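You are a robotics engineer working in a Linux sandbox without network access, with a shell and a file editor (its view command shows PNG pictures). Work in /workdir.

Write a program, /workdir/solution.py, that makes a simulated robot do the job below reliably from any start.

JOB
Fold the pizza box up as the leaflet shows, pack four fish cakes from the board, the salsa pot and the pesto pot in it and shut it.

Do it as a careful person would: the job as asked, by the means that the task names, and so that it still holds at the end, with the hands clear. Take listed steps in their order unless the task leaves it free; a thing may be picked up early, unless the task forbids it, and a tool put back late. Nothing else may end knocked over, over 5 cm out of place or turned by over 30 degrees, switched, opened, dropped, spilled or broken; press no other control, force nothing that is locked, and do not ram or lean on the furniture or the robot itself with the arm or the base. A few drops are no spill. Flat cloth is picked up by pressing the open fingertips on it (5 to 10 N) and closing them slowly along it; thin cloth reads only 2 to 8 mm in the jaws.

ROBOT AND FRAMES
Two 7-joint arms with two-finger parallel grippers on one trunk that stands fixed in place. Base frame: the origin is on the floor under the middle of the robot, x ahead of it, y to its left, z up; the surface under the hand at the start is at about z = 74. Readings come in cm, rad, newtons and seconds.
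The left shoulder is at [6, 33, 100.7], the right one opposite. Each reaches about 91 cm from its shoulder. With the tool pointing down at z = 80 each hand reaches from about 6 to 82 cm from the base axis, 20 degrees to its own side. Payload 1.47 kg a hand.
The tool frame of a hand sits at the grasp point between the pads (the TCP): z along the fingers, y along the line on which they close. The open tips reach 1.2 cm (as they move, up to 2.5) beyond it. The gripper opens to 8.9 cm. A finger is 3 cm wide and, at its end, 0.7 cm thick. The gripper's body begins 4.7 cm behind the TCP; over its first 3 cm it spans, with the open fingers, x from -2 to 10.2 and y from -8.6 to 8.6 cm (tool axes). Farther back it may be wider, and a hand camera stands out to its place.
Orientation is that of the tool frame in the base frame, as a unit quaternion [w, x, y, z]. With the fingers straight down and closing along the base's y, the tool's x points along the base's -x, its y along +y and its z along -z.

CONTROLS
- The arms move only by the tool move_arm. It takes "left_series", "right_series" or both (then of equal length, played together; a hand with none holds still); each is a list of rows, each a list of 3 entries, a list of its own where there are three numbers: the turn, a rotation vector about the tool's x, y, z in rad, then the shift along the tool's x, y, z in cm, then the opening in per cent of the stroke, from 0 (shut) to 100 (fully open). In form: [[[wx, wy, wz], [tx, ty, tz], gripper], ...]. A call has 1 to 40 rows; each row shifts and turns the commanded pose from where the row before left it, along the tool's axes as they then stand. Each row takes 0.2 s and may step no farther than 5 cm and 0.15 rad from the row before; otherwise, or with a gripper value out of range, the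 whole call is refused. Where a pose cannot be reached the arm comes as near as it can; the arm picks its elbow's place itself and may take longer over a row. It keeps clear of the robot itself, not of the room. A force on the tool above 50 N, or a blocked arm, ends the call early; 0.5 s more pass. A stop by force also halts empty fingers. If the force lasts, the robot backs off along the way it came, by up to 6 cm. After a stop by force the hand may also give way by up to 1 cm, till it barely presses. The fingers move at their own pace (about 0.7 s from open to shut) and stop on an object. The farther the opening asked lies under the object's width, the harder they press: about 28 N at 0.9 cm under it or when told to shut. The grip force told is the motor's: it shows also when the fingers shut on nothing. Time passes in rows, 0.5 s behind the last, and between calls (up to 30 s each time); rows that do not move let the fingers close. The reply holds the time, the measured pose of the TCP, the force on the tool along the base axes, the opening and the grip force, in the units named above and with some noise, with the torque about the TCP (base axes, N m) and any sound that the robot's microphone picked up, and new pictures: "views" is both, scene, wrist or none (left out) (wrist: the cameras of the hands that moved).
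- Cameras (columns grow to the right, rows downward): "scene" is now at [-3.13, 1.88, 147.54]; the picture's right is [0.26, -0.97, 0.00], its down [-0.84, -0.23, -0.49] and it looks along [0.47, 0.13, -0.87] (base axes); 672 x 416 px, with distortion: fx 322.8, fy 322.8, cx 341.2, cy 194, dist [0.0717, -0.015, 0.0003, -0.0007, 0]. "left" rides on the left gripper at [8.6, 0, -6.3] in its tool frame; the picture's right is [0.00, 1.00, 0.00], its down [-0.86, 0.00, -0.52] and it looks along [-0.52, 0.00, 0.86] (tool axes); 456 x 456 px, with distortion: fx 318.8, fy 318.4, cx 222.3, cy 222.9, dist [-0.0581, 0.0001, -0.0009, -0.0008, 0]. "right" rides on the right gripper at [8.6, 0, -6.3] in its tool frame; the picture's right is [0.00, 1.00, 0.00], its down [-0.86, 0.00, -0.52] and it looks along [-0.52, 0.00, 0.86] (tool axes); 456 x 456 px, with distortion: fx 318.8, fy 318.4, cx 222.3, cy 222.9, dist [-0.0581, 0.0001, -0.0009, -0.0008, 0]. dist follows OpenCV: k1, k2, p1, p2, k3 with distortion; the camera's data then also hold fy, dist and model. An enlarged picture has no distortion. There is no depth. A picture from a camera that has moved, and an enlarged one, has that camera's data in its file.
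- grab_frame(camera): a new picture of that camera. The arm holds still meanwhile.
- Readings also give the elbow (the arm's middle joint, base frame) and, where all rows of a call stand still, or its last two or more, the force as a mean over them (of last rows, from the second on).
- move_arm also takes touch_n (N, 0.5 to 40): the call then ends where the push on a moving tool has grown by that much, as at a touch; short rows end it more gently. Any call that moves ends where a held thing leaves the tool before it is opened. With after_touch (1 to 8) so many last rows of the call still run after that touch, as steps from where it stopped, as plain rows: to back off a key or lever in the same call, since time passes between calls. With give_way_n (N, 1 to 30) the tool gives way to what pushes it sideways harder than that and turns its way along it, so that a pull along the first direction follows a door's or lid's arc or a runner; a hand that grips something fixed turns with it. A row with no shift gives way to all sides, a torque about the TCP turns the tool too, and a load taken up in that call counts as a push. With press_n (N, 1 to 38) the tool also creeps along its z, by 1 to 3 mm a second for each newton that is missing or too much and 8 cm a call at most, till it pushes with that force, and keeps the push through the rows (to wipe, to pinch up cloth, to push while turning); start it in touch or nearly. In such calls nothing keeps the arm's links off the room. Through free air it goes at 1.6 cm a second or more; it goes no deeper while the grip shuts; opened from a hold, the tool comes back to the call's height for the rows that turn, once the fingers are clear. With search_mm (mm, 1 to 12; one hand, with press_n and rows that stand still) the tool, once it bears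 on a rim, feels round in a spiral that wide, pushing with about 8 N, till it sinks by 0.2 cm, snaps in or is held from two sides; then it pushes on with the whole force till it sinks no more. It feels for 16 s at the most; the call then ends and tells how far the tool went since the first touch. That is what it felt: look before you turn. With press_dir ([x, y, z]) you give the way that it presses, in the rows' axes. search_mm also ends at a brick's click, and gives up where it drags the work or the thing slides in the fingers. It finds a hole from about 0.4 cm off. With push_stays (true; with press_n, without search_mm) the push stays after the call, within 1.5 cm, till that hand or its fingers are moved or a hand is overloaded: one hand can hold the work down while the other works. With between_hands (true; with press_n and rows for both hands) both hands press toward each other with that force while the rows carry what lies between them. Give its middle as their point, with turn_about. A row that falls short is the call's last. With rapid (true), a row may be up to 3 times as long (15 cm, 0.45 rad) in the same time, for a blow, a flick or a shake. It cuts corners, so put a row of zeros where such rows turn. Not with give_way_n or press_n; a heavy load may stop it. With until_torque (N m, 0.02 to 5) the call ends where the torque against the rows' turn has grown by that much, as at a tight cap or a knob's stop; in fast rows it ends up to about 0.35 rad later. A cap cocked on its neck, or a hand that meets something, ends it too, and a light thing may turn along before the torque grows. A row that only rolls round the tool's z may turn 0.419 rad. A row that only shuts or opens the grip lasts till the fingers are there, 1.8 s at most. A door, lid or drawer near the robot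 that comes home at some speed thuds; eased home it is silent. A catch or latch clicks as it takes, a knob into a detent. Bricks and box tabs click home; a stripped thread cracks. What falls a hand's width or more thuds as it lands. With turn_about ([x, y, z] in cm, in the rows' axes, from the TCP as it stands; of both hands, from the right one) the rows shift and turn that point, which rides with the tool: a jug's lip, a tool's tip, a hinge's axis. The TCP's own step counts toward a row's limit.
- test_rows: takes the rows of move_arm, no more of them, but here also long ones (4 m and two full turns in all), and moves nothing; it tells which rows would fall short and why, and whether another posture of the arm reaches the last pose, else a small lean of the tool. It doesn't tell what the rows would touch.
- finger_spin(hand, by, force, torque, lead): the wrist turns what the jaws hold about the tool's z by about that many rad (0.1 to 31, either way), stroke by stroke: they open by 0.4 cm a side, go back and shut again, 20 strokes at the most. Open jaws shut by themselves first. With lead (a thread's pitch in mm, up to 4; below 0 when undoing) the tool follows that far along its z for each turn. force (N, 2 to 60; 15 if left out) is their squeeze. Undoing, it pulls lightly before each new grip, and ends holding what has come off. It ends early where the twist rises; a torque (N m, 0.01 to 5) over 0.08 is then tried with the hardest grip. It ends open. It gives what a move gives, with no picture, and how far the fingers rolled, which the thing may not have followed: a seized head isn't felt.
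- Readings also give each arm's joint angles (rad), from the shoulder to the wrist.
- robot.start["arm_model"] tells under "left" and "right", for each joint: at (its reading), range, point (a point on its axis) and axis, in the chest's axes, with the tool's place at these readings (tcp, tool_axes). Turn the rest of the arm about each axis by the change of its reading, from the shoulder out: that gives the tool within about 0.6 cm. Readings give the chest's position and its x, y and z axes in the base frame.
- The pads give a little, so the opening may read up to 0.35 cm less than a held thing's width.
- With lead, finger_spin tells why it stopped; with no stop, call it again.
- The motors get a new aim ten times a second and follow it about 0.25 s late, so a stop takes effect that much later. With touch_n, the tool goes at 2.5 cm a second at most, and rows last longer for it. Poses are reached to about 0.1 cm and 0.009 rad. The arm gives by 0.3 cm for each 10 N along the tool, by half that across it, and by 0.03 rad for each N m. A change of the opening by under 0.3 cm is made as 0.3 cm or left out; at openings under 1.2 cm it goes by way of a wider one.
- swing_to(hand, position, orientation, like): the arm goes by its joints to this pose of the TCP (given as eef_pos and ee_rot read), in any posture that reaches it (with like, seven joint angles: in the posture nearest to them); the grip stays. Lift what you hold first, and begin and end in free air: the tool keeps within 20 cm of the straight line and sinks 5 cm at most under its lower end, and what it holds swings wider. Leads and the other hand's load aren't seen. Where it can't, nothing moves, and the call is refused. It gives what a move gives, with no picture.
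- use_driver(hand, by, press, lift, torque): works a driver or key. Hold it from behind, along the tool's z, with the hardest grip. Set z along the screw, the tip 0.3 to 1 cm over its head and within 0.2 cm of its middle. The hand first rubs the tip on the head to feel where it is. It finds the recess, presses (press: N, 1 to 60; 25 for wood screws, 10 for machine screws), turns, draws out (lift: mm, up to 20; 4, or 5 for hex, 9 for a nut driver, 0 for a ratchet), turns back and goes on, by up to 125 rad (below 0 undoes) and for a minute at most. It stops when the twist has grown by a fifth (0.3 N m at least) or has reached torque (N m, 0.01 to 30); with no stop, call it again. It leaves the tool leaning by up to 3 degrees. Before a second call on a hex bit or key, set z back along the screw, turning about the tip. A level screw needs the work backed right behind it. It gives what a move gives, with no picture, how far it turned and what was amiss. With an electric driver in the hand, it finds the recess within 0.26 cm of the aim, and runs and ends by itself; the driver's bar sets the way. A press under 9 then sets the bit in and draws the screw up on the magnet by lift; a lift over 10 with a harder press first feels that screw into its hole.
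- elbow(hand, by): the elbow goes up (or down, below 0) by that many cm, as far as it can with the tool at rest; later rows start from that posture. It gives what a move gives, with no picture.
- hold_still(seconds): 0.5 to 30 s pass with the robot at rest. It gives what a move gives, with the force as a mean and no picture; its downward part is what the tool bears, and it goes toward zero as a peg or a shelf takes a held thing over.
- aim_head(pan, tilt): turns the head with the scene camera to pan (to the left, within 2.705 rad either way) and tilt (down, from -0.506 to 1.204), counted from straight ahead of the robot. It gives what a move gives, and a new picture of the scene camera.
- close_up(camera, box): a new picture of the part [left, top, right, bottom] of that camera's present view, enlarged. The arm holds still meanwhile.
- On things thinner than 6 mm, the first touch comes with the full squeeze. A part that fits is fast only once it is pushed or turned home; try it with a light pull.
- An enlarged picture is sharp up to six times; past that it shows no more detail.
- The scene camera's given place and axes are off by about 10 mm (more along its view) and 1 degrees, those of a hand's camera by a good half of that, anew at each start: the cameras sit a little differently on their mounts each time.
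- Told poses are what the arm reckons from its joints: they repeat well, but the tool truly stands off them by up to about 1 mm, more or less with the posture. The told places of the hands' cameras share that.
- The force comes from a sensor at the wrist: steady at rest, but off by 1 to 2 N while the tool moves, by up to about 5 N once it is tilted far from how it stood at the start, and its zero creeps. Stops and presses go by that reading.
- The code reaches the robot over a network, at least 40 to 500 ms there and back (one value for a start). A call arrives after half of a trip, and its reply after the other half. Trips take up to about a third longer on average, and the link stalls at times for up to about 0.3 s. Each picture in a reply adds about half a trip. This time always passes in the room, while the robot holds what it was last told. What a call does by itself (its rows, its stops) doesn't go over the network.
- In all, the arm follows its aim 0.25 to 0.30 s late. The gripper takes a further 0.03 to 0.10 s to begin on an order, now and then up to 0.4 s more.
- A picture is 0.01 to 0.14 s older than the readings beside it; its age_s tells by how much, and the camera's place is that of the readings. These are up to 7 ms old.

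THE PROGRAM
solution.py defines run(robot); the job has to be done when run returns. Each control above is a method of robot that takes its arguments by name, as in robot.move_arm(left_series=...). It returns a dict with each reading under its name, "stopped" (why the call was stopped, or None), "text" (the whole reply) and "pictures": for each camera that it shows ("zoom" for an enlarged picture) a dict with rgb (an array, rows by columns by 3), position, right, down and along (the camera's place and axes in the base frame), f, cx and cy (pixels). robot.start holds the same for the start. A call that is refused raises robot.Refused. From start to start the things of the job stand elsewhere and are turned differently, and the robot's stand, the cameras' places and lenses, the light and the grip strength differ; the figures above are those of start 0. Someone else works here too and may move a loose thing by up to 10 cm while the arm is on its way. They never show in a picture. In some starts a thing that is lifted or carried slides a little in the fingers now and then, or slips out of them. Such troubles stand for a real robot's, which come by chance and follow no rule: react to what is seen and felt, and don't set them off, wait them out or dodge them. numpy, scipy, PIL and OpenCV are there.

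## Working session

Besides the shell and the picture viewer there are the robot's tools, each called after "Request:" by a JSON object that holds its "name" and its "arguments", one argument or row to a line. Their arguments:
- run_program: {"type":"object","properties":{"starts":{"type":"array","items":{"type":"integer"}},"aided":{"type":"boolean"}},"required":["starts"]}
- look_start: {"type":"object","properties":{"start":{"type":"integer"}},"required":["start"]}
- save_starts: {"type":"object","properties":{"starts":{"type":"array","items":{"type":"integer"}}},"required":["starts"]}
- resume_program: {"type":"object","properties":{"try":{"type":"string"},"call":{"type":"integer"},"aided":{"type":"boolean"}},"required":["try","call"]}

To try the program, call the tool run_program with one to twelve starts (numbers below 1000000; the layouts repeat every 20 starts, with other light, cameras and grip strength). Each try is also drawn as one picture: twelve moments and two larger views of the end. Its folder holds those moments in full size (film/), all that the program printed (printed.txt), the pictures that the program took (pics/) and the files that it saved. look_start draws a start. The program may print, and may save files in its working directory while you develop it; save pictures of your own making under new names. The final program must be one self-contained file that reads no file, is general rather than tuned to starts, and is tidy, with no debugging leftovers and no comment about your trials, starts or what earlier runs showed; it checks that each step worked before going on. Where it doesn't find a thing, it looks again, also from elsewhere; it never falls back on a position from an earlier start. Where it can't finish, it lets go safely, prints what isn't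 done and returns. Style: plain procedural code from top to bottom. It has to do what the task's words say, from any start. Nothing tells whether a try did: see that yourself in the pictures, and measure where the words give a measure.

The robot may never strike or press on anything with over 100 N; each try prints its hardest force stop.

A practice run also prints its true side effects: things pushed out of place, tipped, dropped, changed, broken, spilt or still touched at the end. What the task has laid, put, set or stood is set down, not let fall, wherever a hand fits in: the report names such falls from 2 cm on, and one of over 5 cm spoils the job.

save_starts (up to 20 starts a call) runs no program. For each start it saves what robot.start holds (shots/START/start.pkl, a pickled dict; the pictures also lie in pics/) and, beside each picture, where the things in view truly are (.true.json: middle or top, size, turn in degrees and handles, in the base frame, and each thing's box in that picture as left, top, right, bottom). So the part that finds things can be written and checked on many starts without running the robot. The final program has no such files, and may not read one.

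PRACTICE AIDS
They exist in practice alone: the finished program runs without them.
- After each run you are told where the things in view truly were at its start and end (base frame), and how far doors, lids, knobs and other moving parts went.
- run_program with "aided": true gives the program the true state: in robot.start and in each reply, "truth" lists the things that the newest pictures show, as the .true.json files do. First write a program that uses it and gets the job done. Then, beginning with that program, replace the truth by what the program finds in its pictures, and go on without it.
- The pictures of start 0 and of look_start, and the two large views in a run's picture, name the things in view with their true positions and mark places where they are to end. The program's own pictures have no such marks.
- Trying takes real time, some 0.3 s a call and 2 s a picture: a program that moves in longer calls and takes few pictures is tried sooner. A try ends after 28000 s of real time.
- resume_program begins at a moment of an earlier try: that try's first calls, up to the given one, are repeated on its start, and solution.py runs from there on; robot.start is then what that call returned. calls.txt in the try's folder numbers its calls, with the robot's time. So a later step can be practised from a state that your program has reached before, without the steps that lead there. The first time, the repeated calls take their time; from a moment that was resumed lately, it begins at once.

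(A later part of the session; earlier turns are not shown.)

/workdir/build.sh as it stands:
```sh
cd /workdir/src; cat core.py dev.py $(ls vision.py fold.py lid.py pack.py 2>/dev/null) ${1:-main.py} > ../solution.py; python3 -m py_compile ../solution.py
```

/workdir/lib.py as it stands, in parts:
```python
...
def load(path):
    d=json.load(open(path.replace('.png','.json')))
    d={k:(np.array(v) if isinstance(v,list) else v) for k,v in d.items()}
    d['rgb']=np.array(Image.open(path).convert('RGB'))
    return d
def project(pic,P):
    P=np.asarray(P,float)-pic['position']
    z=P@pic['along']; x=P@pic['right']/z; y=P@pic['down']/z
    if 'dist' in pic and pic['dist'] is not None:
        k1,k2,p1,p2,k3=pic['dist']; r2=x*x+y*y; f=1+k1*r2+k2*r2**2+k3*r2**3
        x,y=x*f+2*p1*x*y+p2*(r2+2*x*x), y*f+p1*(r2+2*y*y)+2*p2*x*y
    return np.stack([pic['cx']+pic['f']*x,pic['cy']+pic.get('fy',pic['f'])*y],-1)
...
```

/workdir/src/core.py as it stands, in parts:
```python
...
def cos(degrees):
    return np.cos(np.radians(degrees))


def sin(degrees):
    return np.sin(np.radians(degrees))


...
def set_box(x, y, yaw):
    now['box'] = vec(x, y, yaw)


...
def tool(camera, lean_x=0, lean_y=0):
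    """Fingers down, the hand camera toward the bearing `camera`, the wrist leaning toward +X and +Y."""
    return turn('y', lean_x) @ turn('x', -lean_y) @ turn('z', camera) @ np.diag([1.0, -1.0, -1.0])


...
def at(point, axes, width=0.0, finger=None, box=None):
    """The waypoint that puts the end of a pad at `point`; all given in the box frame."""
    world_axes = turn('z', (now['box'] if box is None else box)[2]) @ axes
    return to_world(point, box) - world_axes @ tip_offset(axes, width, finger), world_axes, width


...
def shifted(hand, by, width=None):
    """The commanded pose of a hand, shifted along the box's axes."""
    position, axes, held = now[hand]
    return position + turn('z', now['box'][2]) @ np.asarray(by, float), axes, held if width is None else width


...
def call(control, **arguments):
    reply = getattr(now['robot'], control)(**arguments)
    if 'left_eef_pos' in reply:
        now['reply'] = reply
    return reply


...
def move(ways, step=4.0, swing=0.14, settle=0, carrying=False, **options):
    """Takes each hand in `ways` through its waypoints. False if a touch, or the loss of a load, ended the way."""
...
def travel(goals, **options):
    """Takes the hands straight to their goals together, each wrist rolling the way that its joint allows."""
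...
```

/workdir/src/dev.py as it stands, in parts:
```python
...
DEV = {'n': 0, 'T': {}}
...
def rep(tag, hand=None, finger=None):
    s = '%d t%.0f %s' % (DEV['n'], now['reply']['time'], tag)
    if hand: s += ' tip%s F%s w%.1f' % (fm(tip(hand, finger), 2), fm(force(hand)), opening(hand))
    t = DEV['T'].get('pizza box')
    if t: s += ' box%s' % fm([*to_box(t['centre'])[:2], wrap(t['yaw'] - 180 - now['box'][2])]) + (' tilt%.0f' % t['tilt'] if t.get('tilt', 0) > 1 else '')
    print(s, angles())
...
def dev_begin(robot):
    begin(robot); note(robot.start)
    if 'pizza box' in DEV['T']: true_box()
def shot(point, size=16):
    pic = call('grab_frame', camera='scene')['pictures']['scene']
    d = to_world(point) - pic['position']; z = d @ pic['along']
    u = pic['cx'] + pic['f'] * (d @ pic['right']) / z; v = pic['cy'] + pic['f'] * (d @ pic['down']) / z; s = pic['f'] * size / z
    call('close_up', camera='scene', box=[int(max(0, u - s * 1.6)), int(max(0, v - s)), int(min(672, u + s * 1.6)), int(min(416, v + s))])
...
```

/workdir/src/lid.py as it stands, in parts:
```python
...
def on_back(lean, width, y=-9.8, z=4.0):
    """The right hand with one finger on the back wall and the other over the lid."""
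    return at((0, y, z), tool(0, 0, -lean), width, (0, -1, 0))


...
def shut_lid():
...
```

View /workdir/pics/leaf.png

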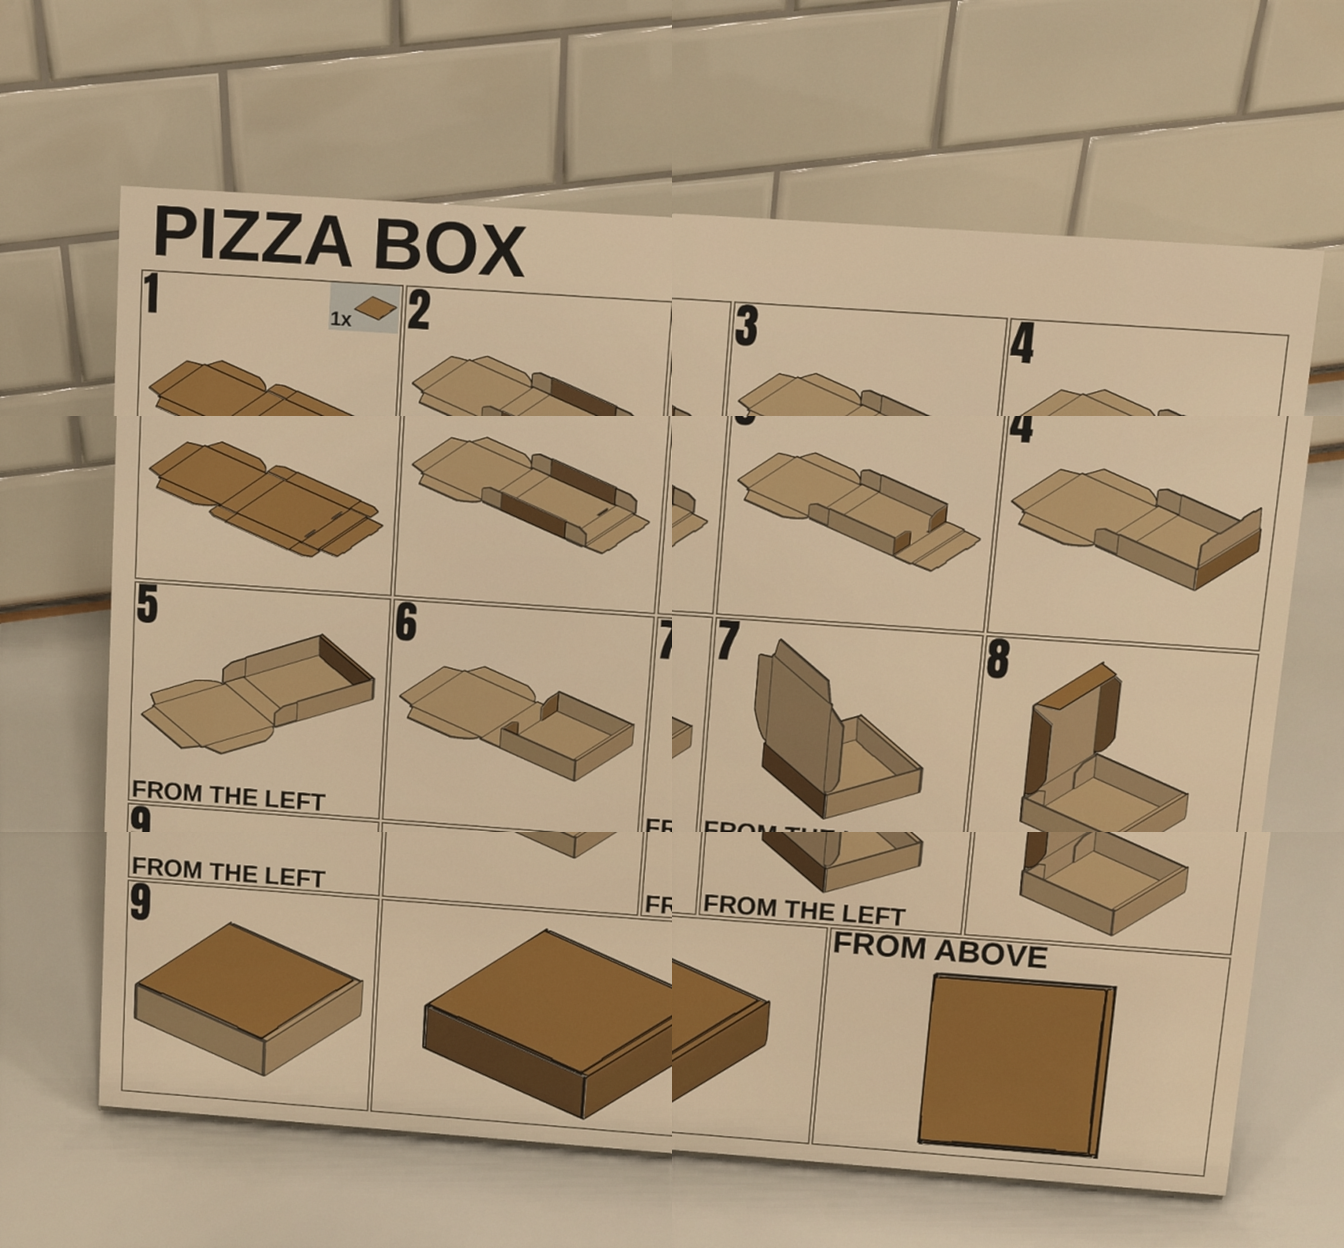

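View /workdir/pics/lay.png

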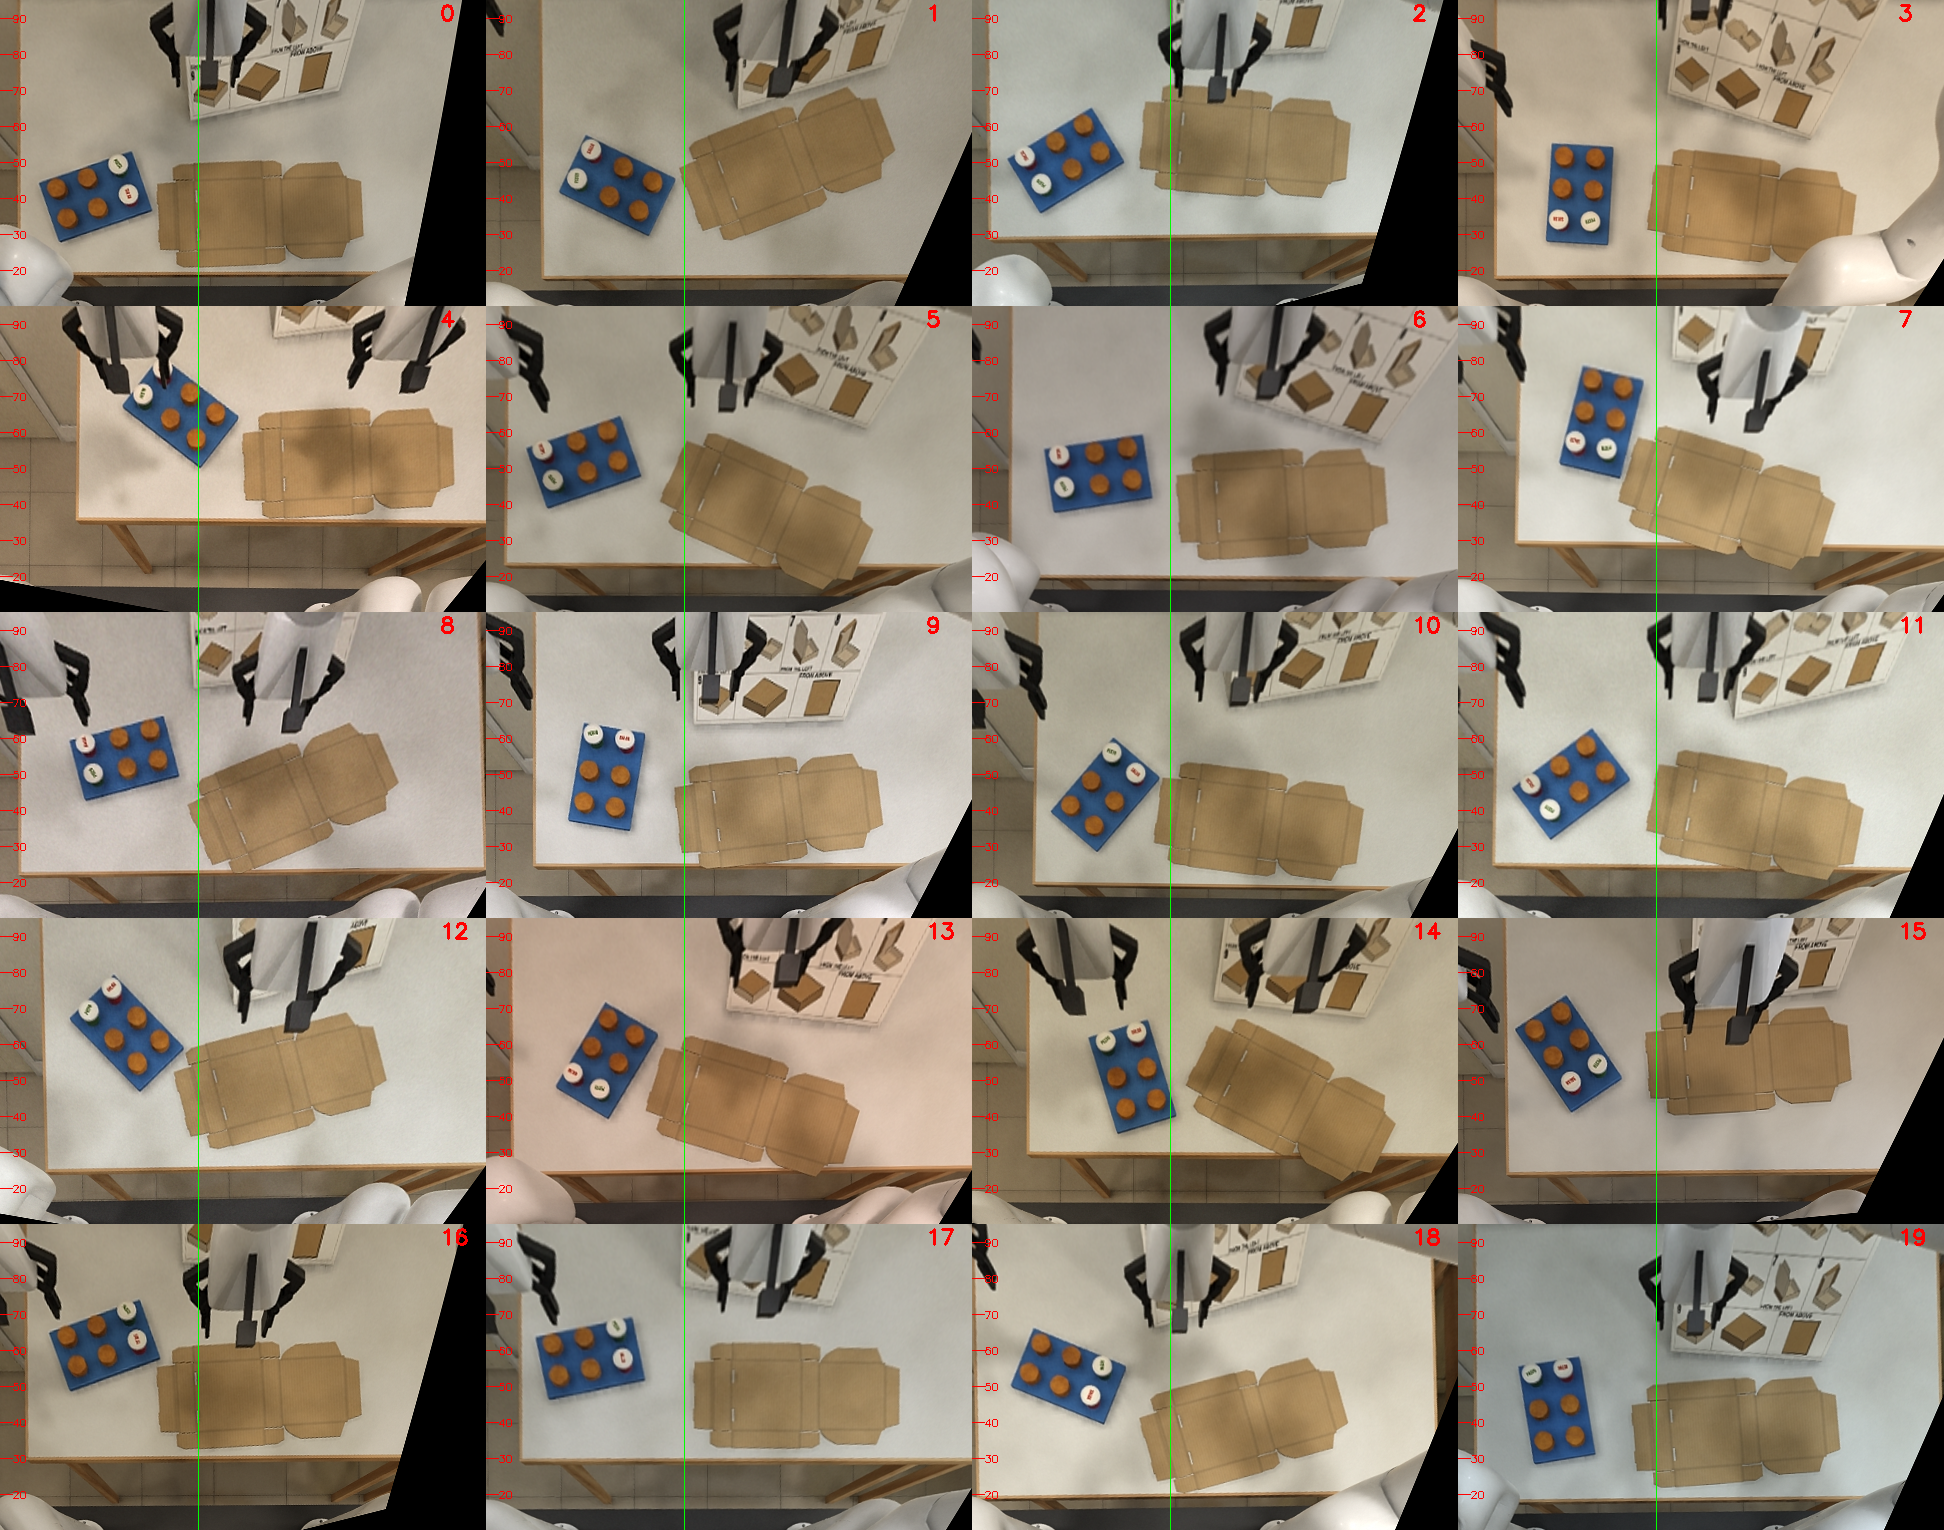

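```bash
cd /workdir && cat > src/x5.py <<'EOF'
def run(robot):
    dev_begin(robot); DEV['back']=1
    set_box(36.9,-6.0,0)
    rep('start','right'); rep('start','left')
    travel({'left': at((0, 16, 12), tool(0, 0, 50)), 'right': on_back(50, 0, -42, 24)})
    shot((0,-8,4),18); rep('seen')
    shut_lid()
    move({'right':[shifted('right',(0,-10,3))]})
    shot((0,0,4),13); rep('seen')
    for i in range(3):
        call('hold_still',seconds=10); rep('later')
EOF
sh build.sh x5.py
```

```text
(no output)
```

Request:
{"name": "resume_program", "arguments": {
  "try": "runs/050_start0",
  "call": 276,
  "aided": true
}}

```text
start 0: the program ran to its end; ended at 614 s after 40 calls; force stops 0; side effects: none; picture: runs/052_start0/film.png
truly, at the start (base frame, cm): pizza box middle [36.3, -8.8, 74.1], turned -178.0 degrees; fish cake middle [44.7, 29.6, 76.2], turned 169.0 degrees; pizza box inside top [36.3, -9.0, 74.3], turned -178.0 degrees; fish cake middle [34.0, 35.1, 76.2], turned 19.0 degrees; fish cake middle [36.8, 26.9, 76.2], turned 119.0 degrees; fish cake middle [41.9, 37.8, 76.2], turned 69.0 degrees; salsa pot middle [39.7, 18.4, 76.5], turned -161.0 degrees; pesto pot middle [47.6, 21.1, 76.5], turned -141.0 degrees; pizza box left front ear middle [47.8, 3.9, 74.1], turned to -0.0 degrees (shut 90.0, open 0.0); pizza box left side middle [48.3, -8.4, 74.1], turned to 0.0 degrees (shut 90.0, open 0.0); pizza box front wall middle [35.8, 3.2, 74.1], turned to -0.0 degrees (shut 90.0, open 0.0); pizza box wall top middle [35.7, 6.0, 74.1], turned to -0.0 degrees (shut 90.0, open 0.0); pizza box inner wall middle [35.6, 8.7, 74.1], turned to 0.0 degrees (shut 90.0, open 0.0); pizza box left back ear middle [48.8, -20.4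, 74.1], turned to 0.0 degrees (shut 90.0, open 0.0); pizza box back wall middle [36.8, -20.9, 74.1], turned to -0.0 degrees (shut 90.0, open 0.0); board middle [40.8, 28.1, 74.6], turned -161.0 degrees
truly, at the end (base frame, cm): pizza box middle [36.9, -6.5, 74.1], turned 179.0 degrees; fish cake middle [33.2, -11.8, 75.3], turned 19.0 degrees; pizza box inside top [36.9, -6.7, 74.3], turned 179.0 degrees; fish cake middle [40.7, -11.8, 75.3], turned 69.0 degrees; fish cake middle [33.2, -0.9, 75.3], turned 170.0 degrees; fish cake middle [40.6, -0.9, 75.3], turned 118.0 degrees; salsa pot middle [39.7, 18.4, 76.5], turned -161.0 degrees; pesto pot middle [47.6, 21.1, 76.5], turned -141.0 degrees; pizza box lid middle [36.8, -18.6, 87.0], turned to 44.0 degrees (shut 90.0, open 0.0); pizza box lid flap middle [36.9, -16.1, 96.5], turned to 75.1 degrees (shut 90.0, open 0.0); pizza box wall top middle [37.0, 2.9, 79.0], turned to 82.4 degrees (shut 90.0, open 0.0); pizza box left lid wing middle [46.1, -16.8, 87.2], turned to 89.9 degrees (shut 90.0, open 0.0); pizza box right lid wing middle [27.7, -16.6, 87.2], turned to 91.9 degrees (shut 90.0, open 0.0); pizza box front wall middle [37.0, 3.2, 76.6], turned to 89.4 degrees (shut 90.0, open 0.0); pizza box inner wall middle [37.0, 2.5, 76.7], turned to 96.7 degrees (shut 90.0, open 0.0); pizza box back wall middle [36.8, -17.7, 76.0], turned to 49.9 degrees (shut 90.0, open 0.0)
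truly, parts that move: pizza box left front ear turns from 90 (shut) to 0 (open) degrees: -0 at the start, -0 to -0 on the way, -0 at the end; pizza box left side turns from 90 (shut) to 0 (open) degrees: 0 at the start, 0 to 88.8 on the way, 88.8 at the end; pizza box front wall turns from 90 (shut) to 0 (open) degrees: -0 at the start, -0 to 90.5 on the way, 89.4 at the end; pizza box wall top turns from 90 (shut) to 0 (open) degrees: -0 at the start, -0 to 82.4 on the way, 82.4 at the end; pizza box inner wall turns from 90 (shut) to 0 (open) degrees: 0 at the start, 0 to 96.7 on the way, 96.7 at the end; pizza box left back ear turns from 90 (shut) to 0 (open) degrees: 0 at the start, 0 to 102.6 on the way, 88 at the end; pizza box back wall turns from 90 (shut) to 0 (open) degrees: -0 at the start, -0 to 91 on the way, 49.9 at the end; pizza box lid flap turns from 90 (shut) to 0 (open) degrees: 56.6 at the start, 56.5 to 131.1 on the way, 75.1 at the end
w8.2 box[0.0 -0.1 0.0] tilt15 bw=90 l=5 lbe=90 rbe=90
     left [0.0 4.7 -2.2]
11 t548 die 43 tip[0.06 -10.23 4.17] F[-0.1 -8.3 2.3] w8.1 box[0.0 0.1 0.0] tilt15 bw=91 l=19 lbe=100 rbe=100
     left [-0.1 7.9 -2.8]
12 t550 die 34 tip[-0.03 -10.08 4.13] F[-0.5 -3.4 1.2] w8.2 box[0.0 0.4 0.0] bw=91 l=41 lbe=103 rbe=103 rlw=92
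     left [-0.0 2.0 0.8]
15 t552 left free tip[-0.01 -10.03 4.16] F[-0.5 -2.7 3.2] w8.1 box[0.0 1.6 0.0] bw=91 l=46 lbe=99 lf=56 llw=90 rbe=99 rlw=92
16 t554 flap 57 tip[0.13 8.40 13.03] F[0.8 1.8 1.1] w0.0 box[0.0 1.7 0.0] bw=91 l=47 lbe=93 lf=91 rbe=94
     right [-0.3 -2.5 1.5]
17 t556 flap 72 tip[0.06 8.11 12.65] F[-0.2 2.1 1.2] w0.0 box[0.0 1.7 0.0] bw=90 l=48 lbe=91 lf=97 rbe=91
     right [-0.5 -2.4 1.2]
18 t557 flap 88 tip[0.13 7.80 12.29] F[0.5 2.5 1.3] w0.0 box[0.0 1.7 0.0] bw=90 l=48 lbe=90 lf=103 rbe=91
     right [-0.3 -2.4 1.0]
19 t558 flap 105 tip[0.08 7.34 11.94] F[0.5 2.6 1.5] w0.0 box[0.0 1.7 0.0] bw=90 l=48 lbe=90 lf=111 rbe=91
     right [-0.7 -2.4 1.2]
22 t561 lid 68 tip[0.10 8.02 10.16] F[0.4 2.6 1.1] w0.0 box[0.0 1.7 0.0] bw=90 l=56 lbe=90 lf=112 rbe=91
     right [0.5 -2.5 1.4]
23 t562 lid 74 tip[0.10 8.46 8.32] F[-1.2 2.5 0.6] w0.0 box[0.0 1.6 0.0] bw=85 l=67 lbe=89 lf=109 rbe=91
     right [0.7 -2.1 2.7]
24 t564 lid 80 tip[0.10 8.78 6.38] F[-0.1 2.4 0.2] w0.0 box[0.0 1.5 0.0] bw=85 l=74 lbe=89 lf=109 rbe=89
     right [0.3 -1.9 2.7]
27 t567 let go tip[0.10 10.72 6.83] F[-0.2 1.1 -0.2] w0.0 box[0.0 1.5 0.0] bw=88 l=72 lbe=89 lf=79 rbe=90
     right [0.1 -1.8 2.6]
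29 t570 press tip[0.15 7.13 7.06] F[0.7 3.3 0.7] w0.0 box[0.0 0.5 -1.0] bw=85 l=73 lbe=89 lf=131 rbe=89
     right [-0.7 -2.5 1.5]
30 t572 press tip[0.15 7.09 6.06] F[-0.1 3.2 0.4] w0.0 box[0.0 0.5 -1.0] bw=85 l=75 lbe=89 lf=131 rbe=89
     right [-0.4 -2.4 1.6]
31 t573 press tip[0.09 7.16 5.40] F[0.2 3.4 0.6] w0.0 box[0.0 0.4 -1.0] bw=86 l=76 lbe=89 lf=128 rbe=89
     right [-0.4 -2.5 1.6]
32 t574 press tip[0.12 7.20 5.04] F[0.1 4.8 0.8] w0.0 box[0.1 0.3 -1.0] bw=86 l=77 lbe=89 lf=127 rbe=89
     right [-0.3 -3.6 1.6]
33 t577 right off tip[0.06 7.00 5.06] F[-0.1 -0.2 1.8] w0.0 box[0.0 -0.5 -1.0] bw=85 l=72 lf=96 llw=90 rlw=92
34 t580 free box[0.0 -0.5 -1.0] bw=68 l=54 lbe=88 lf=75 llw=90 rbe=89 rlw=92
37 t582 seen box[0.0 -0.5 -1.0] bw=50 l=44 lf=75 llw=90 rlw=92
38 t593 later box[0.0 -0.5 -1.0] bw=50 l=44 lf=75 llw=90 rlw=92
39 t603 later box[0.0 -0.5 -1.0] bw=50 l=44 lf=75 llw=90 rlw=92
40 t614 later box[0.0 -0.5 -1.0] bw=50 l=44 lf=75 llw=90 rlw=92
```

```bash
cd /workdir && head -12 runs/052_start0/printed.txt; cat mont.py; python3 mont.py 052 zoom 6 3 500
```

```text
0 t527 start tip[8.89 -29.63 24.25] F[-0.6 -0.6 0.0] w3.5 box[0.0 0.0 0.0] lbe=87 lf=57 llw=90
0 t527 start tip[3.53 5.27 10.03] F[-0.1 0.5 -0.1] w5.7 box[0.0 0.0 0.0] lbe=87 lf=57 llw=90
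3 t533 seen box[0.0 0.0 0.0] lf=57
7 t541 upright tip[0.01 -10.39 4.07] F[-0.4 -2.2 -0.7] w0.0 box[0.0 0.4 0.0] bw=80 lbe=89 llw=90 rbe=90
     left [-0.1 2.1 -0.0]
8 t542 die 62 tip[-0.01 -10.21 4.10] F[-0.5 -3.3 -0.5] w4.1 box[0.0 0.0 0.0] tilt8 bw=90 lbe=90 llw=90 rbe=90
     left [-0.1 2.6 -1.2]
9 t544 die 62 tip[-0.04 -10.15 4.05] F[-0.4 -3.6 0.1] w8.2 box[0.0 -0.3 0.0] tilt17 bw=90 l=2 lbe=90 rbe=90
     left [0.0 3.1 -1.7]
10 t546 die 52 tip[-0.04 -10.09 4.09] F[-0.6 -5.4 0.8] w8.2 box[0.0 -0.1 0.0] tilt15 bw=90 l=5 lbe=90 rbe=90
     left [0.0 4.7 -2.2]
11 t548 die 43 tip[0.06 -10.23 4.17] F[-0.1 -8.3 2.3] w8.1 box[0.0 0.1 0.0] tilt15 bw=91 l=19 lbe=100 rbe=100
import sys, glob
from PIL import Image
def mont(files, out, cols=2, w=672):
    ims=[Image.open(f).convert('RGB') for f in files]
    ims=[i.resize((w,int(i.height*w/i.width))) for i in ims]
    h=max(i.height for i in ims); rows=(len(ims)+cols-1)//cols
    M=Image.new('RGB',(w*cols,h*rows))
    for k,i in enumerate(ims): M.paste(i,((k%cols)*w,(k//cols)*h))
    M.save(out)
if __name__=='__main__':
    run=sorted(glob.glob('runs/%s*'%sys.argv[1]))[-1]; kind=sys.argv[2]; n=int(sys.argv[3])
    mont(sorted(glob.glob(run+'/pics/*%s.png'%kind))[-n:], 'pics/m.png', int(sys.argv[4]) if len(sys.argv)>4 else 2, int(sys.argv[5]) if len(sys.argv)>5 else 560)
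```

View /workdir/pics/m.png

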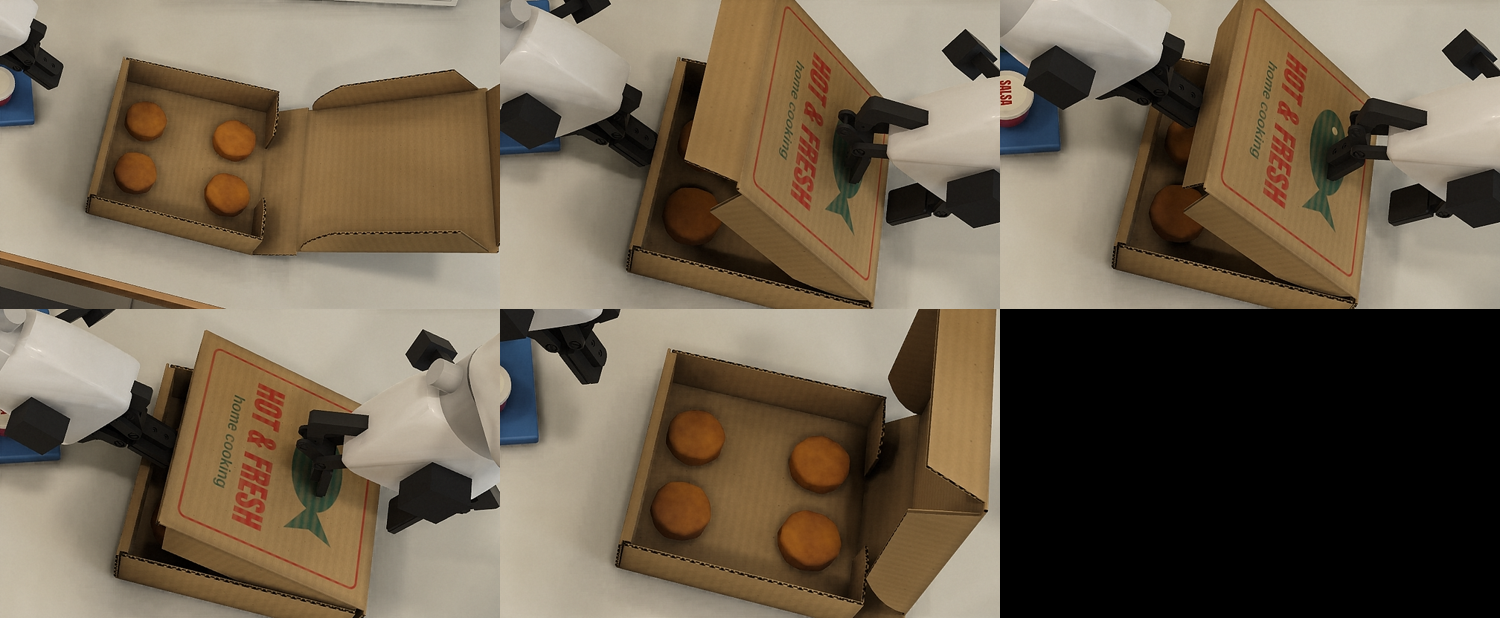

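```bash
cd /workdir && cat runs/037*/printed.txt | cut -c1-170; cat runs/039*/printed.txt | cut -c1-170; tail -25 runs/037*/solution.py
```

```text
2 t459 start box[0.0 0.0 0.0] bw=39 fw=90 iw=97 lbe=88 lf=102 llw=90 rlw=90 wt=82
4 t464 stop tip[-0.01 10.54 3.20] F[-0.2 0.3 -0.1] w0.0 box[0.0 0.0 0.0] bw=39 fw=90 iw=97 lf=102 llw=90 rlw=90 rs=90 wt=82
10 t472 upright tip[0.06 -10.20 3.65] F[-0.3 -3.4 -0.2] w0.0 box[-0.0 0.1 0.0] tilt2 bw=83 fw=90 iw=97 lbe=89 llw=90 rbe=91 rlw=90 wt=82
10 t472 upright tip[-0.01 10.66 3.23] F[-0.2 3.1 -0.3] w0.0 box[-0.0 0.1 0.0] tilt2 bw=83 fw=90 iw=97 lbe=89 llw=90 rbe=91 rlw=90 wt=82
11 t474 die 62 tip[0.05 -10.08 3.44] F[-0.6 -4.1 -0.1] w3.0 box[0.0 -0.2 0.0] tilt6 bw=90 fw=90 iw=97 lbe=90 llw=90 rbe=91 rlw=90 wt=82
     left [0.1 3.6 -0.5]
12 t475 die 62 tip[0.12 -10.05 3.41] F[-0.5 -4.8 0.6] w5.7 box[0.0 -0.4 0.0] tilt12 bw=90 fw=90 iw=97 lbe=90 ls=89 rbe=91 rs=90 wt=82
     left [-0.2 4.5 -1.3]
13 t476 die 62 tip[0.09 -10.02 3.26] F[-0.4 -4.6 1.0] w8.2 box[0.0 -0.6 0.0] tilt18 bw=90 fw=90 iw=97 lbe=90 ls=89 rbe=91 rs=90 wt=82
     left [-0.2 4.2 -1.5]
14 t478 die 52 tip[0.13 -10.12 3.36] F[-0.6 -8.4 2.6] w8.2 box[0.0 -0.3 0.0] tilt18 bw=91 fw=90 iw=97 l=8 lbe=92 ls=89 rbe=92 rs=90 wt=82
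     left [0.1 7.8 -3.0]
15 t480 die 42 tip[0.17 -10.27 3.52] F[-0.6 -14.0 5.4] w8.0 box[0.1 0.1 0.0] tilt18 bw=91 fw=91 iw=97 l=25 lbe=113 ls=89 rbe=113 rs=90 wt=82
     left [0.2 13.3 -3.6]
16 t482 die 34 tip[0.23 -10.33 3.60] F[-1.2 -18.8 7.4] w7.8 box[0.1 0.3 0.0] tilt18 bw=92 fw=91 iw=97 l=44 lbe=115 lf=102 ls=89 rbe=115 wt=82
     left [-0.2 16.8 -3.0]
19 t484 die 27 tip[0.04 -10.16 3.30] F[-0.7 -8.2 1.1] w8.2 box[0.0 0.0 0.0] tilt10 bw=91 fw=90 iw=97 l=69 lbe=111 lf=101 llw=90 rbe=111 rlw=90 wt=82
     left [0.1 7.8 -0.7]
20 t485 die 22 tip[-0.01 -10.18 3.30] F[-0.6 -7.1 0.6] w8.3 box[0.0 -0.1 0.0] tilt10 bw=91 fw=90 iw=97 l=85 lbe=108 lf=101 llw=90 rbe=108 rlw=90 wt=82
     left [-0.1 6.8 -0.7]
23 t487 die 17 tip[0.03 -10.17 3.39] F[-0.4 -7.7 0.9] w8.3 box[0.0 -0.1 0.0] tilt10 bw=91 fw=90 iw=97 l=88 lbe=102 lf=101 llw=90 rbe=102 rlw=90 wt=82
     left [-0.2 7.3 -0.8]
24 t489 die 13 tip[-0.07 -10.15 3.34] F[-0.6 -8.7 1.2] w8.2 box[0.0 0.0 0.0] tilt9 bw=91 fw=90 iw=97 l=88 lbe=102 lf=101 llw=90 rbe=100 rlw=90 wt=82
     left [-0.1 8.2 -0.5]
1 t491 eased tip[-0.01 -6.49 4.07] F[-1.0 -2.9 0.8] w8.2 box[-0.0 0.1 0.0] bw=86 fw=90 iw=97 l=75 lbe=93 lf=101 lfe=90 llw=90 rbe=95 rlw=90 wt=82
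2 t492 eased tip[0.01 -7.14 3.71] F[-0.7 -1.4 2.3] w8.1 box[-0.0 0.1 0.0] bw=90 fw=90 iw=97 l=90 lbe=90 lf=101 lfe=90 llw=90 rbe=91 rlw=90 wt=82
4 t496 press tip[-0.08 6.92 5.15] F[-0.1 0.1 0.2] w0.0 box[-0.0 0.5 0.0] bw=90 fw=90 iw=97 l=92 lbe=90 lf=101 lfe=90 llw=90 rbe=91 rlw=90 wt=82
5 t497 press tip[-0.08 6.90 4.84] F[-0.1 0.2 0.2] w0.0 box[-0.0 0.5 0.0] bw=90 fw=90 iw=97 l=92 lbe=90 lf=101 lfe=90 llw=90 rbe=91 rlw=90 wt=82
6 t498 press tip[-0.08 6.91 4.68] F[-0.8 0.9 2.6] w0.0 box[-0.0 0.5 0.0] bw=90 fw=90 iw=97 l=92 lbe=90 lf=101 lfe=90 llw=90 rbe=91 rlw=90 wt=82
7 t499 press tip[-0.08 6.90 4.61] F[-4.2 1.9 9.3] w0.0 box[-0.0 0.5 0.0] bw=90 fw=90 iw=97 l=92 lbe=90 lf=101 lfe=90 llw=90 rbe=91 rlw=90 wt=82
9 t512 right off tip[0.01 6.88 4.61] F[-2.3 1.7 8.0] w0.0 box[-0.0 0.5 0.0] bw=90 fw=90 iw=97 l=92 lbe=90 lf=102 lfe=90 llw=90 rbe=91 rlw=90 wt=82
12 t514 lift tip[-0.02 6.90 5.06] F[0.1 0.2 0.6] w0.0 box[-0.0 0.5 0.0] bw=90 fw=90 iw=97 l=91 lbe=90 lf=101 lfe=90 rbe=91 rlw=90 wt=82
13 t516 lift tip[-0.01 6.90 5.41] F[0.1 0.3 0.6] w0.0 box[-0.0 0.5 0.0] bw=90 fw=90 iw=97 l=90 lbe=90 lf=101 lfe=90 rbe=91 rlw=90 wt=82
14 t517 lift tip[-0.03 6.89 6.04] F[0.1 0.4 0.4] w0.0 box[-0.0 0.4 0.0] bw=89 fw=90 iw=97 l=88 lbe=90 lf=101 lfe=90 rbe=91 rlw=90 wt=82
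15 t520 lift tip[-0.05 6.96 7.03] F[0.0 0.1 0.1] w0.0 box[-0.0 0.4 0.0] bw=88 fw=90 iw=97 l=87 lbe=89 lf=101 lfe=90 rbe=91 rlw=90 wt=82
16 t522 lift tip[-0.07 6.93 8.96] F[-0.1 0.2 0.3] w0.0 box[-0.0 0.4 0.0] bw=86 fw=90 iw=97 l=82 lbe=89 lf=101 lfe=90 rbe=89 rlw=90 wt=82
        if force(hand) @ out > 1:
            break
        move({hand: [pose(hinge + wide + 1, 4.5, 3)]})
    else:
        raise Trouble('a panel would not come up')
    move({hand: [arc(a, 0.76, 2.5, 0.1) for a in np.linspace(105, over, 6)]}, settle=2)
    call('hold_still', seconds=5)
    rep('over', hand, out)
    move({hand: [arc(a, 0.78, w) for a, w in ((145, 2.5), (130, 3), (110, 4), (90, 5), (60, 7))] + [pose(hinge + 3, 9, 3, 7)]})
    rep('free', hand, out)
def run(robot):
    dev_begin(robot)
    for h in HANDS: now[h]=(*now[h][:2],0)
    shot((0,-10,8),18); true_box(); rep('start')
    def stop(y,z): return at((0,y,z),tool(0,0,35),0)
    travel({'left':stop(16,8)})
    move({'left':[stop(13,3.2),stop(10.5,3.2)]},step=1.5,settle=1); rep('stop','left')
    def push(y,z,lean,w=0): return at((0,y,z),tool(0,0,-lean),w,(0,-1,0))
    for p in ((-15,2.2,50),(-13.3,1.9,50),(-12.6,2.6,52),(-11.7,3.2,55),(-10.8,3.5,58),(-10.2,3.6,62)):
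        if not move({'right':[push(*p)]},step=1.5,settle=1): return
    rep('upright','right',(0,-1,0)); rep('upright','left')
    for p in ((-10.0,3.5,62,3),(-9.9,3.4,62,5.5),(-9.8,3.3,62,8),(-9.8,3.3,52,8),(-9.8,3.3,42,8),(-9.8,3.3,34,8),(-9.8,3.3,27,8),(-9.8,3.3,22,8),(-9.8,3.3,17,8),(-9.8,3.3,13,8)):
        if not move({'right':[push(*p)]},step=1,swing=0.06,settle=2): return
        rep('die %d'%p[2],'right',(0,-1,0)); print('     left',fm(force('left')))
        if p[2] in (34,22,13): shot((0,-2,6),13)
```

```bash
cd /workdir && ls runs/052_start0 runs/052_start0/pics | head -50; cat lib.py; grep -n "^# 1[0-6] " -A22 runs/052_start0/log.txt | grep -E "^[0-9]+.(# |right_eef|right_ee_rot|right_grip|bw=)" | cut -c1-150
```

```text
runs/052_start0:
calls.txt
film
film.png
log.txt
pics
printed.txt
solution.py

runs/052_start0/pics:
337_scene.json
337_scene.png
338_zoom.json
338_zoom.png
348_scene.json
348_scene.png
349_zoom.json
349_zoom.png
355_scene.json
355_scene.png
356_zoom.json
356_zoom.png
360_scene.json
360_scene.png
361_zoom.json
361_zoom.png
371_scene.json
371_scene.png
372_zoom.json
372_zoom.png
import numpy as np, json, cv2
from PIL import Image
def load(path):
    d=json.load(open(path.replace('.png','.json')))
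    d={k:(np.array(v) if isinstance(v,list) else v) for k,v in d.items()}
    d['rgb']=np.array(Image.open(path).convert('RGB'))
    return d
def project(pic,P):
    P=np.asarray(P,float)-pic['position']
    z=P@pic['along']; x=P@pic['right']/z; y=P@pic['down']/z
    if 'dist' in pic and pic['dist'] is not None:
        k1,k2,p1,p2,k3=pic['dist']; r2=x*x+y*y; f=1+k1*r2+k2*r2**2+k3*r2**3
        x,y=x*f+2*p1*x*y+p2*(r2+2*x*x), y*f+p1*(r2+2*y*y)+2*p2*x*y
    return np.stack([pic['cx']+pic['f']*x,pic['cy']+pic.get('fy',pic['f'])*y],-1)
def ortho(pic,c,ex,ey,xr,yr,s,z):
    X,Y=np.meshgrid(np.arange(xr[0],xr[1],1/s),np.arange(yr[1],yr[0],-1/s))
    P=np.asarray(c)[None,None,:2]+X[...,None]*ex[:2]+Y[...,None]*ey[:2]
    P=np.concatenate([P,np.full(X.shape+(1,),z)],-1)
    uv=project(pic,P).astype(np.float32)
    return cv2.remap(pic['rgb'],uv[...,0],uv[...,1],cv2.INTER_CUBIC)
177:# 10 move_arm {} {'right_series': 6}
188-right_eef_pos: [36.88, -14.74, 82.24]
189-right_ee_rot: [-0.441, 0.897, -0.002, -0.001]
193-right_grip_width: 8.21
202:# 11 move_arm {} {'right_series': 6}
213-right_eef_pos: [36.96, -14.32, 82.06]
214-right_ee_rot: [-0.372, 0.928, -0.001, 0.001]
218-right_grip_width: 8.14
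227:# 12 move_arm {} {'right_series': 5}
238-right_eef_pos: [36.87, -13.54, 81.67]
239-right_ee_rot: [-0.298, 0.954, 0.0, 0.0]
243-right_grip_width: 8.21
252:# 13 grab_frame {'camera': 'scene'} {}
254-bw=91 l=43 lbe=103 rbe=103 rlw=92
255:# 14 close_up {'camera': 'scene', 'box': [321, 141, 495, 250]} {}
257-bw=91 l=44 lbe=103 rbe=103 rlw=92
258:# 15 move_arm {} {'left_series': 6}
268-right_eef_pos: [36.88, -13.53, 81.7]
269-right_ee_rot: [-0.298, 0.955, 0.0, 0.001]
272-right_grip_width: 8.14
280-bw=91 l=46 lbe=99 lf=56 llw=90 rbe=99 rlw=92
281:# 16 move_arm {} {'left_series': 7}
292-right_eef_pos: [36.87, -13.53, 81.68]
293-right_ee_rot: [-0.297, 0.955, 0.0, 0.001]
297-right_grip_width: 8.06
```

```bash
cd /workdir && cat > ov.py <<'EOF'
from lib import *
import sys
def R(a): a=np.radians(a); return np.array([[np.cos(a),-np.sin(a),0],[np.sin(a),np.cos(a),0],[0,0,1]])
outs=[]
for n,by,ls in (('349',0.4,(44,58)),('356',1.7,(48,58)),('361',1.5,(74,80))):
    p=load('runs/052_start0/pics/%s_zoom.png'%n); im=p['rgb'].copy()
    def W(P): return np.array(P,float)+(36.9,-6+by,74)
    def poly(P,c): cv2.polylines(im,[np.round(project(p,W(P))).astype(np.int32)],True,c,1)
    poly([(-9.8,-9.65,5.15),(9.8,-9.65,5.15),(9.8,9.8,5.15),(-9.8,9.8,5.15)],(0,255,0))
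    poly([(-9.8,-9.65,0),(-9.8,9.8,0)],(0,255,0))
    for l,c in zip(ls,((255,0,0),(0,0,255))):
        a=np.radians(l); e=(-9.65+18.35*np.sin(a),4.95+18.35*np.cos(a))
        poly([(-9.3,-9.65,4.95),(9.3,-9.65,4.95),(9.3,*e),(-9.3,*e)],c)
    outs.append(im)
Image.fromarray(np.concatenate(outs,1)).save('pics/m.png')
EOF
python3 ov.py
```

```text
(no output)
```

View /workdir/pics/m.png

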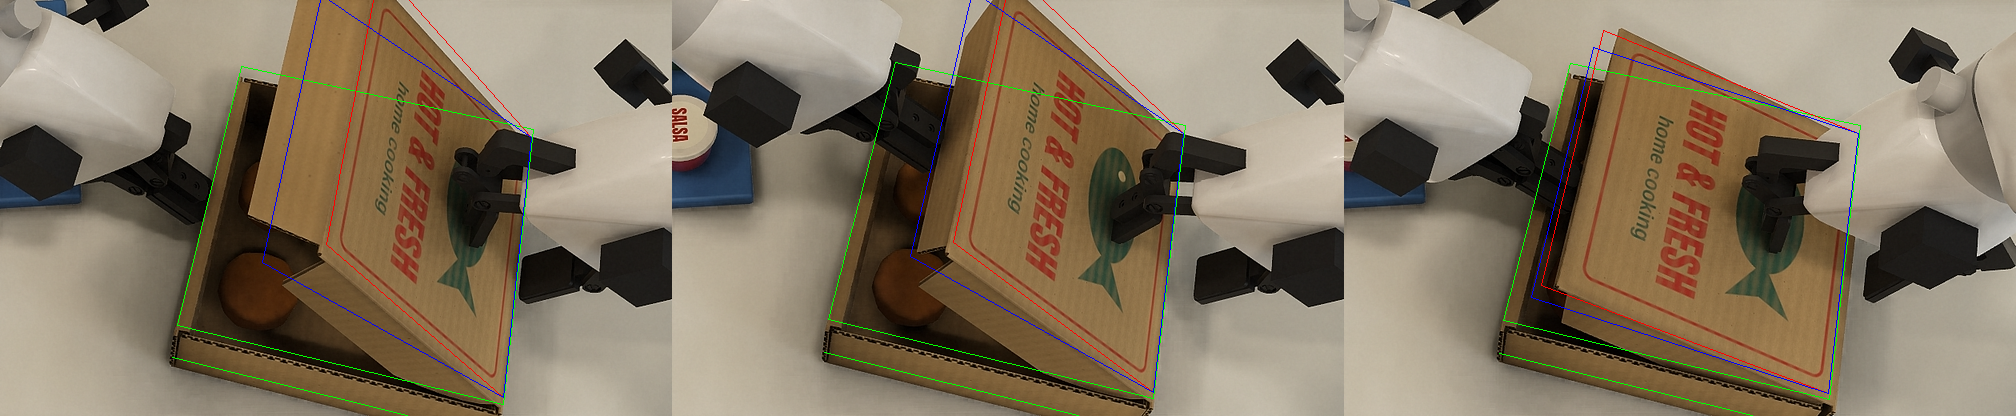

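```bash
cd /workdir && cat > ov.py <<'EOF'
from lib import *
outs=[]
for n in ('349','356'):
    p=load('runs/052_start0/pics/%s_zoom.png'%n); im=cv2.resize(p['rgb'],None,fx=3,fy=3,interpolation=cv2.INTER_CUBIC)
    def W(P): return np.array(P,float)+(36.9,-6,74)
    def poly(P,c): cv2.polylines(im,[np.round(project(p,W(P))*3).astype(np.int32)],True,c,1)
    poly([(-1.6,-3.33,8.8),(1.6,-3.33,8.8),(1.6,-3.33-.57*4,8.8+.82*4),(-1.6,-3.33-.57*4,8.8+.82*4)],(0,255,0))
    poly([(-1.6,-10.07,4.13),(1.6,-10.07,4.13),(1.6,-10.07-.57*4,4.13+.82*4),(-1.6,-10.07-.57*4,4.13+.82*4)],(0,255,255))
    outs.append((im[300:1100,1100:2000]/255)**0.7*255)
Image.fromarray(np.concatenate(outs,1).astype(np.uint8)).save('pics/m.png')
EOF
python3 ov.py
```

```text
(no output)
```

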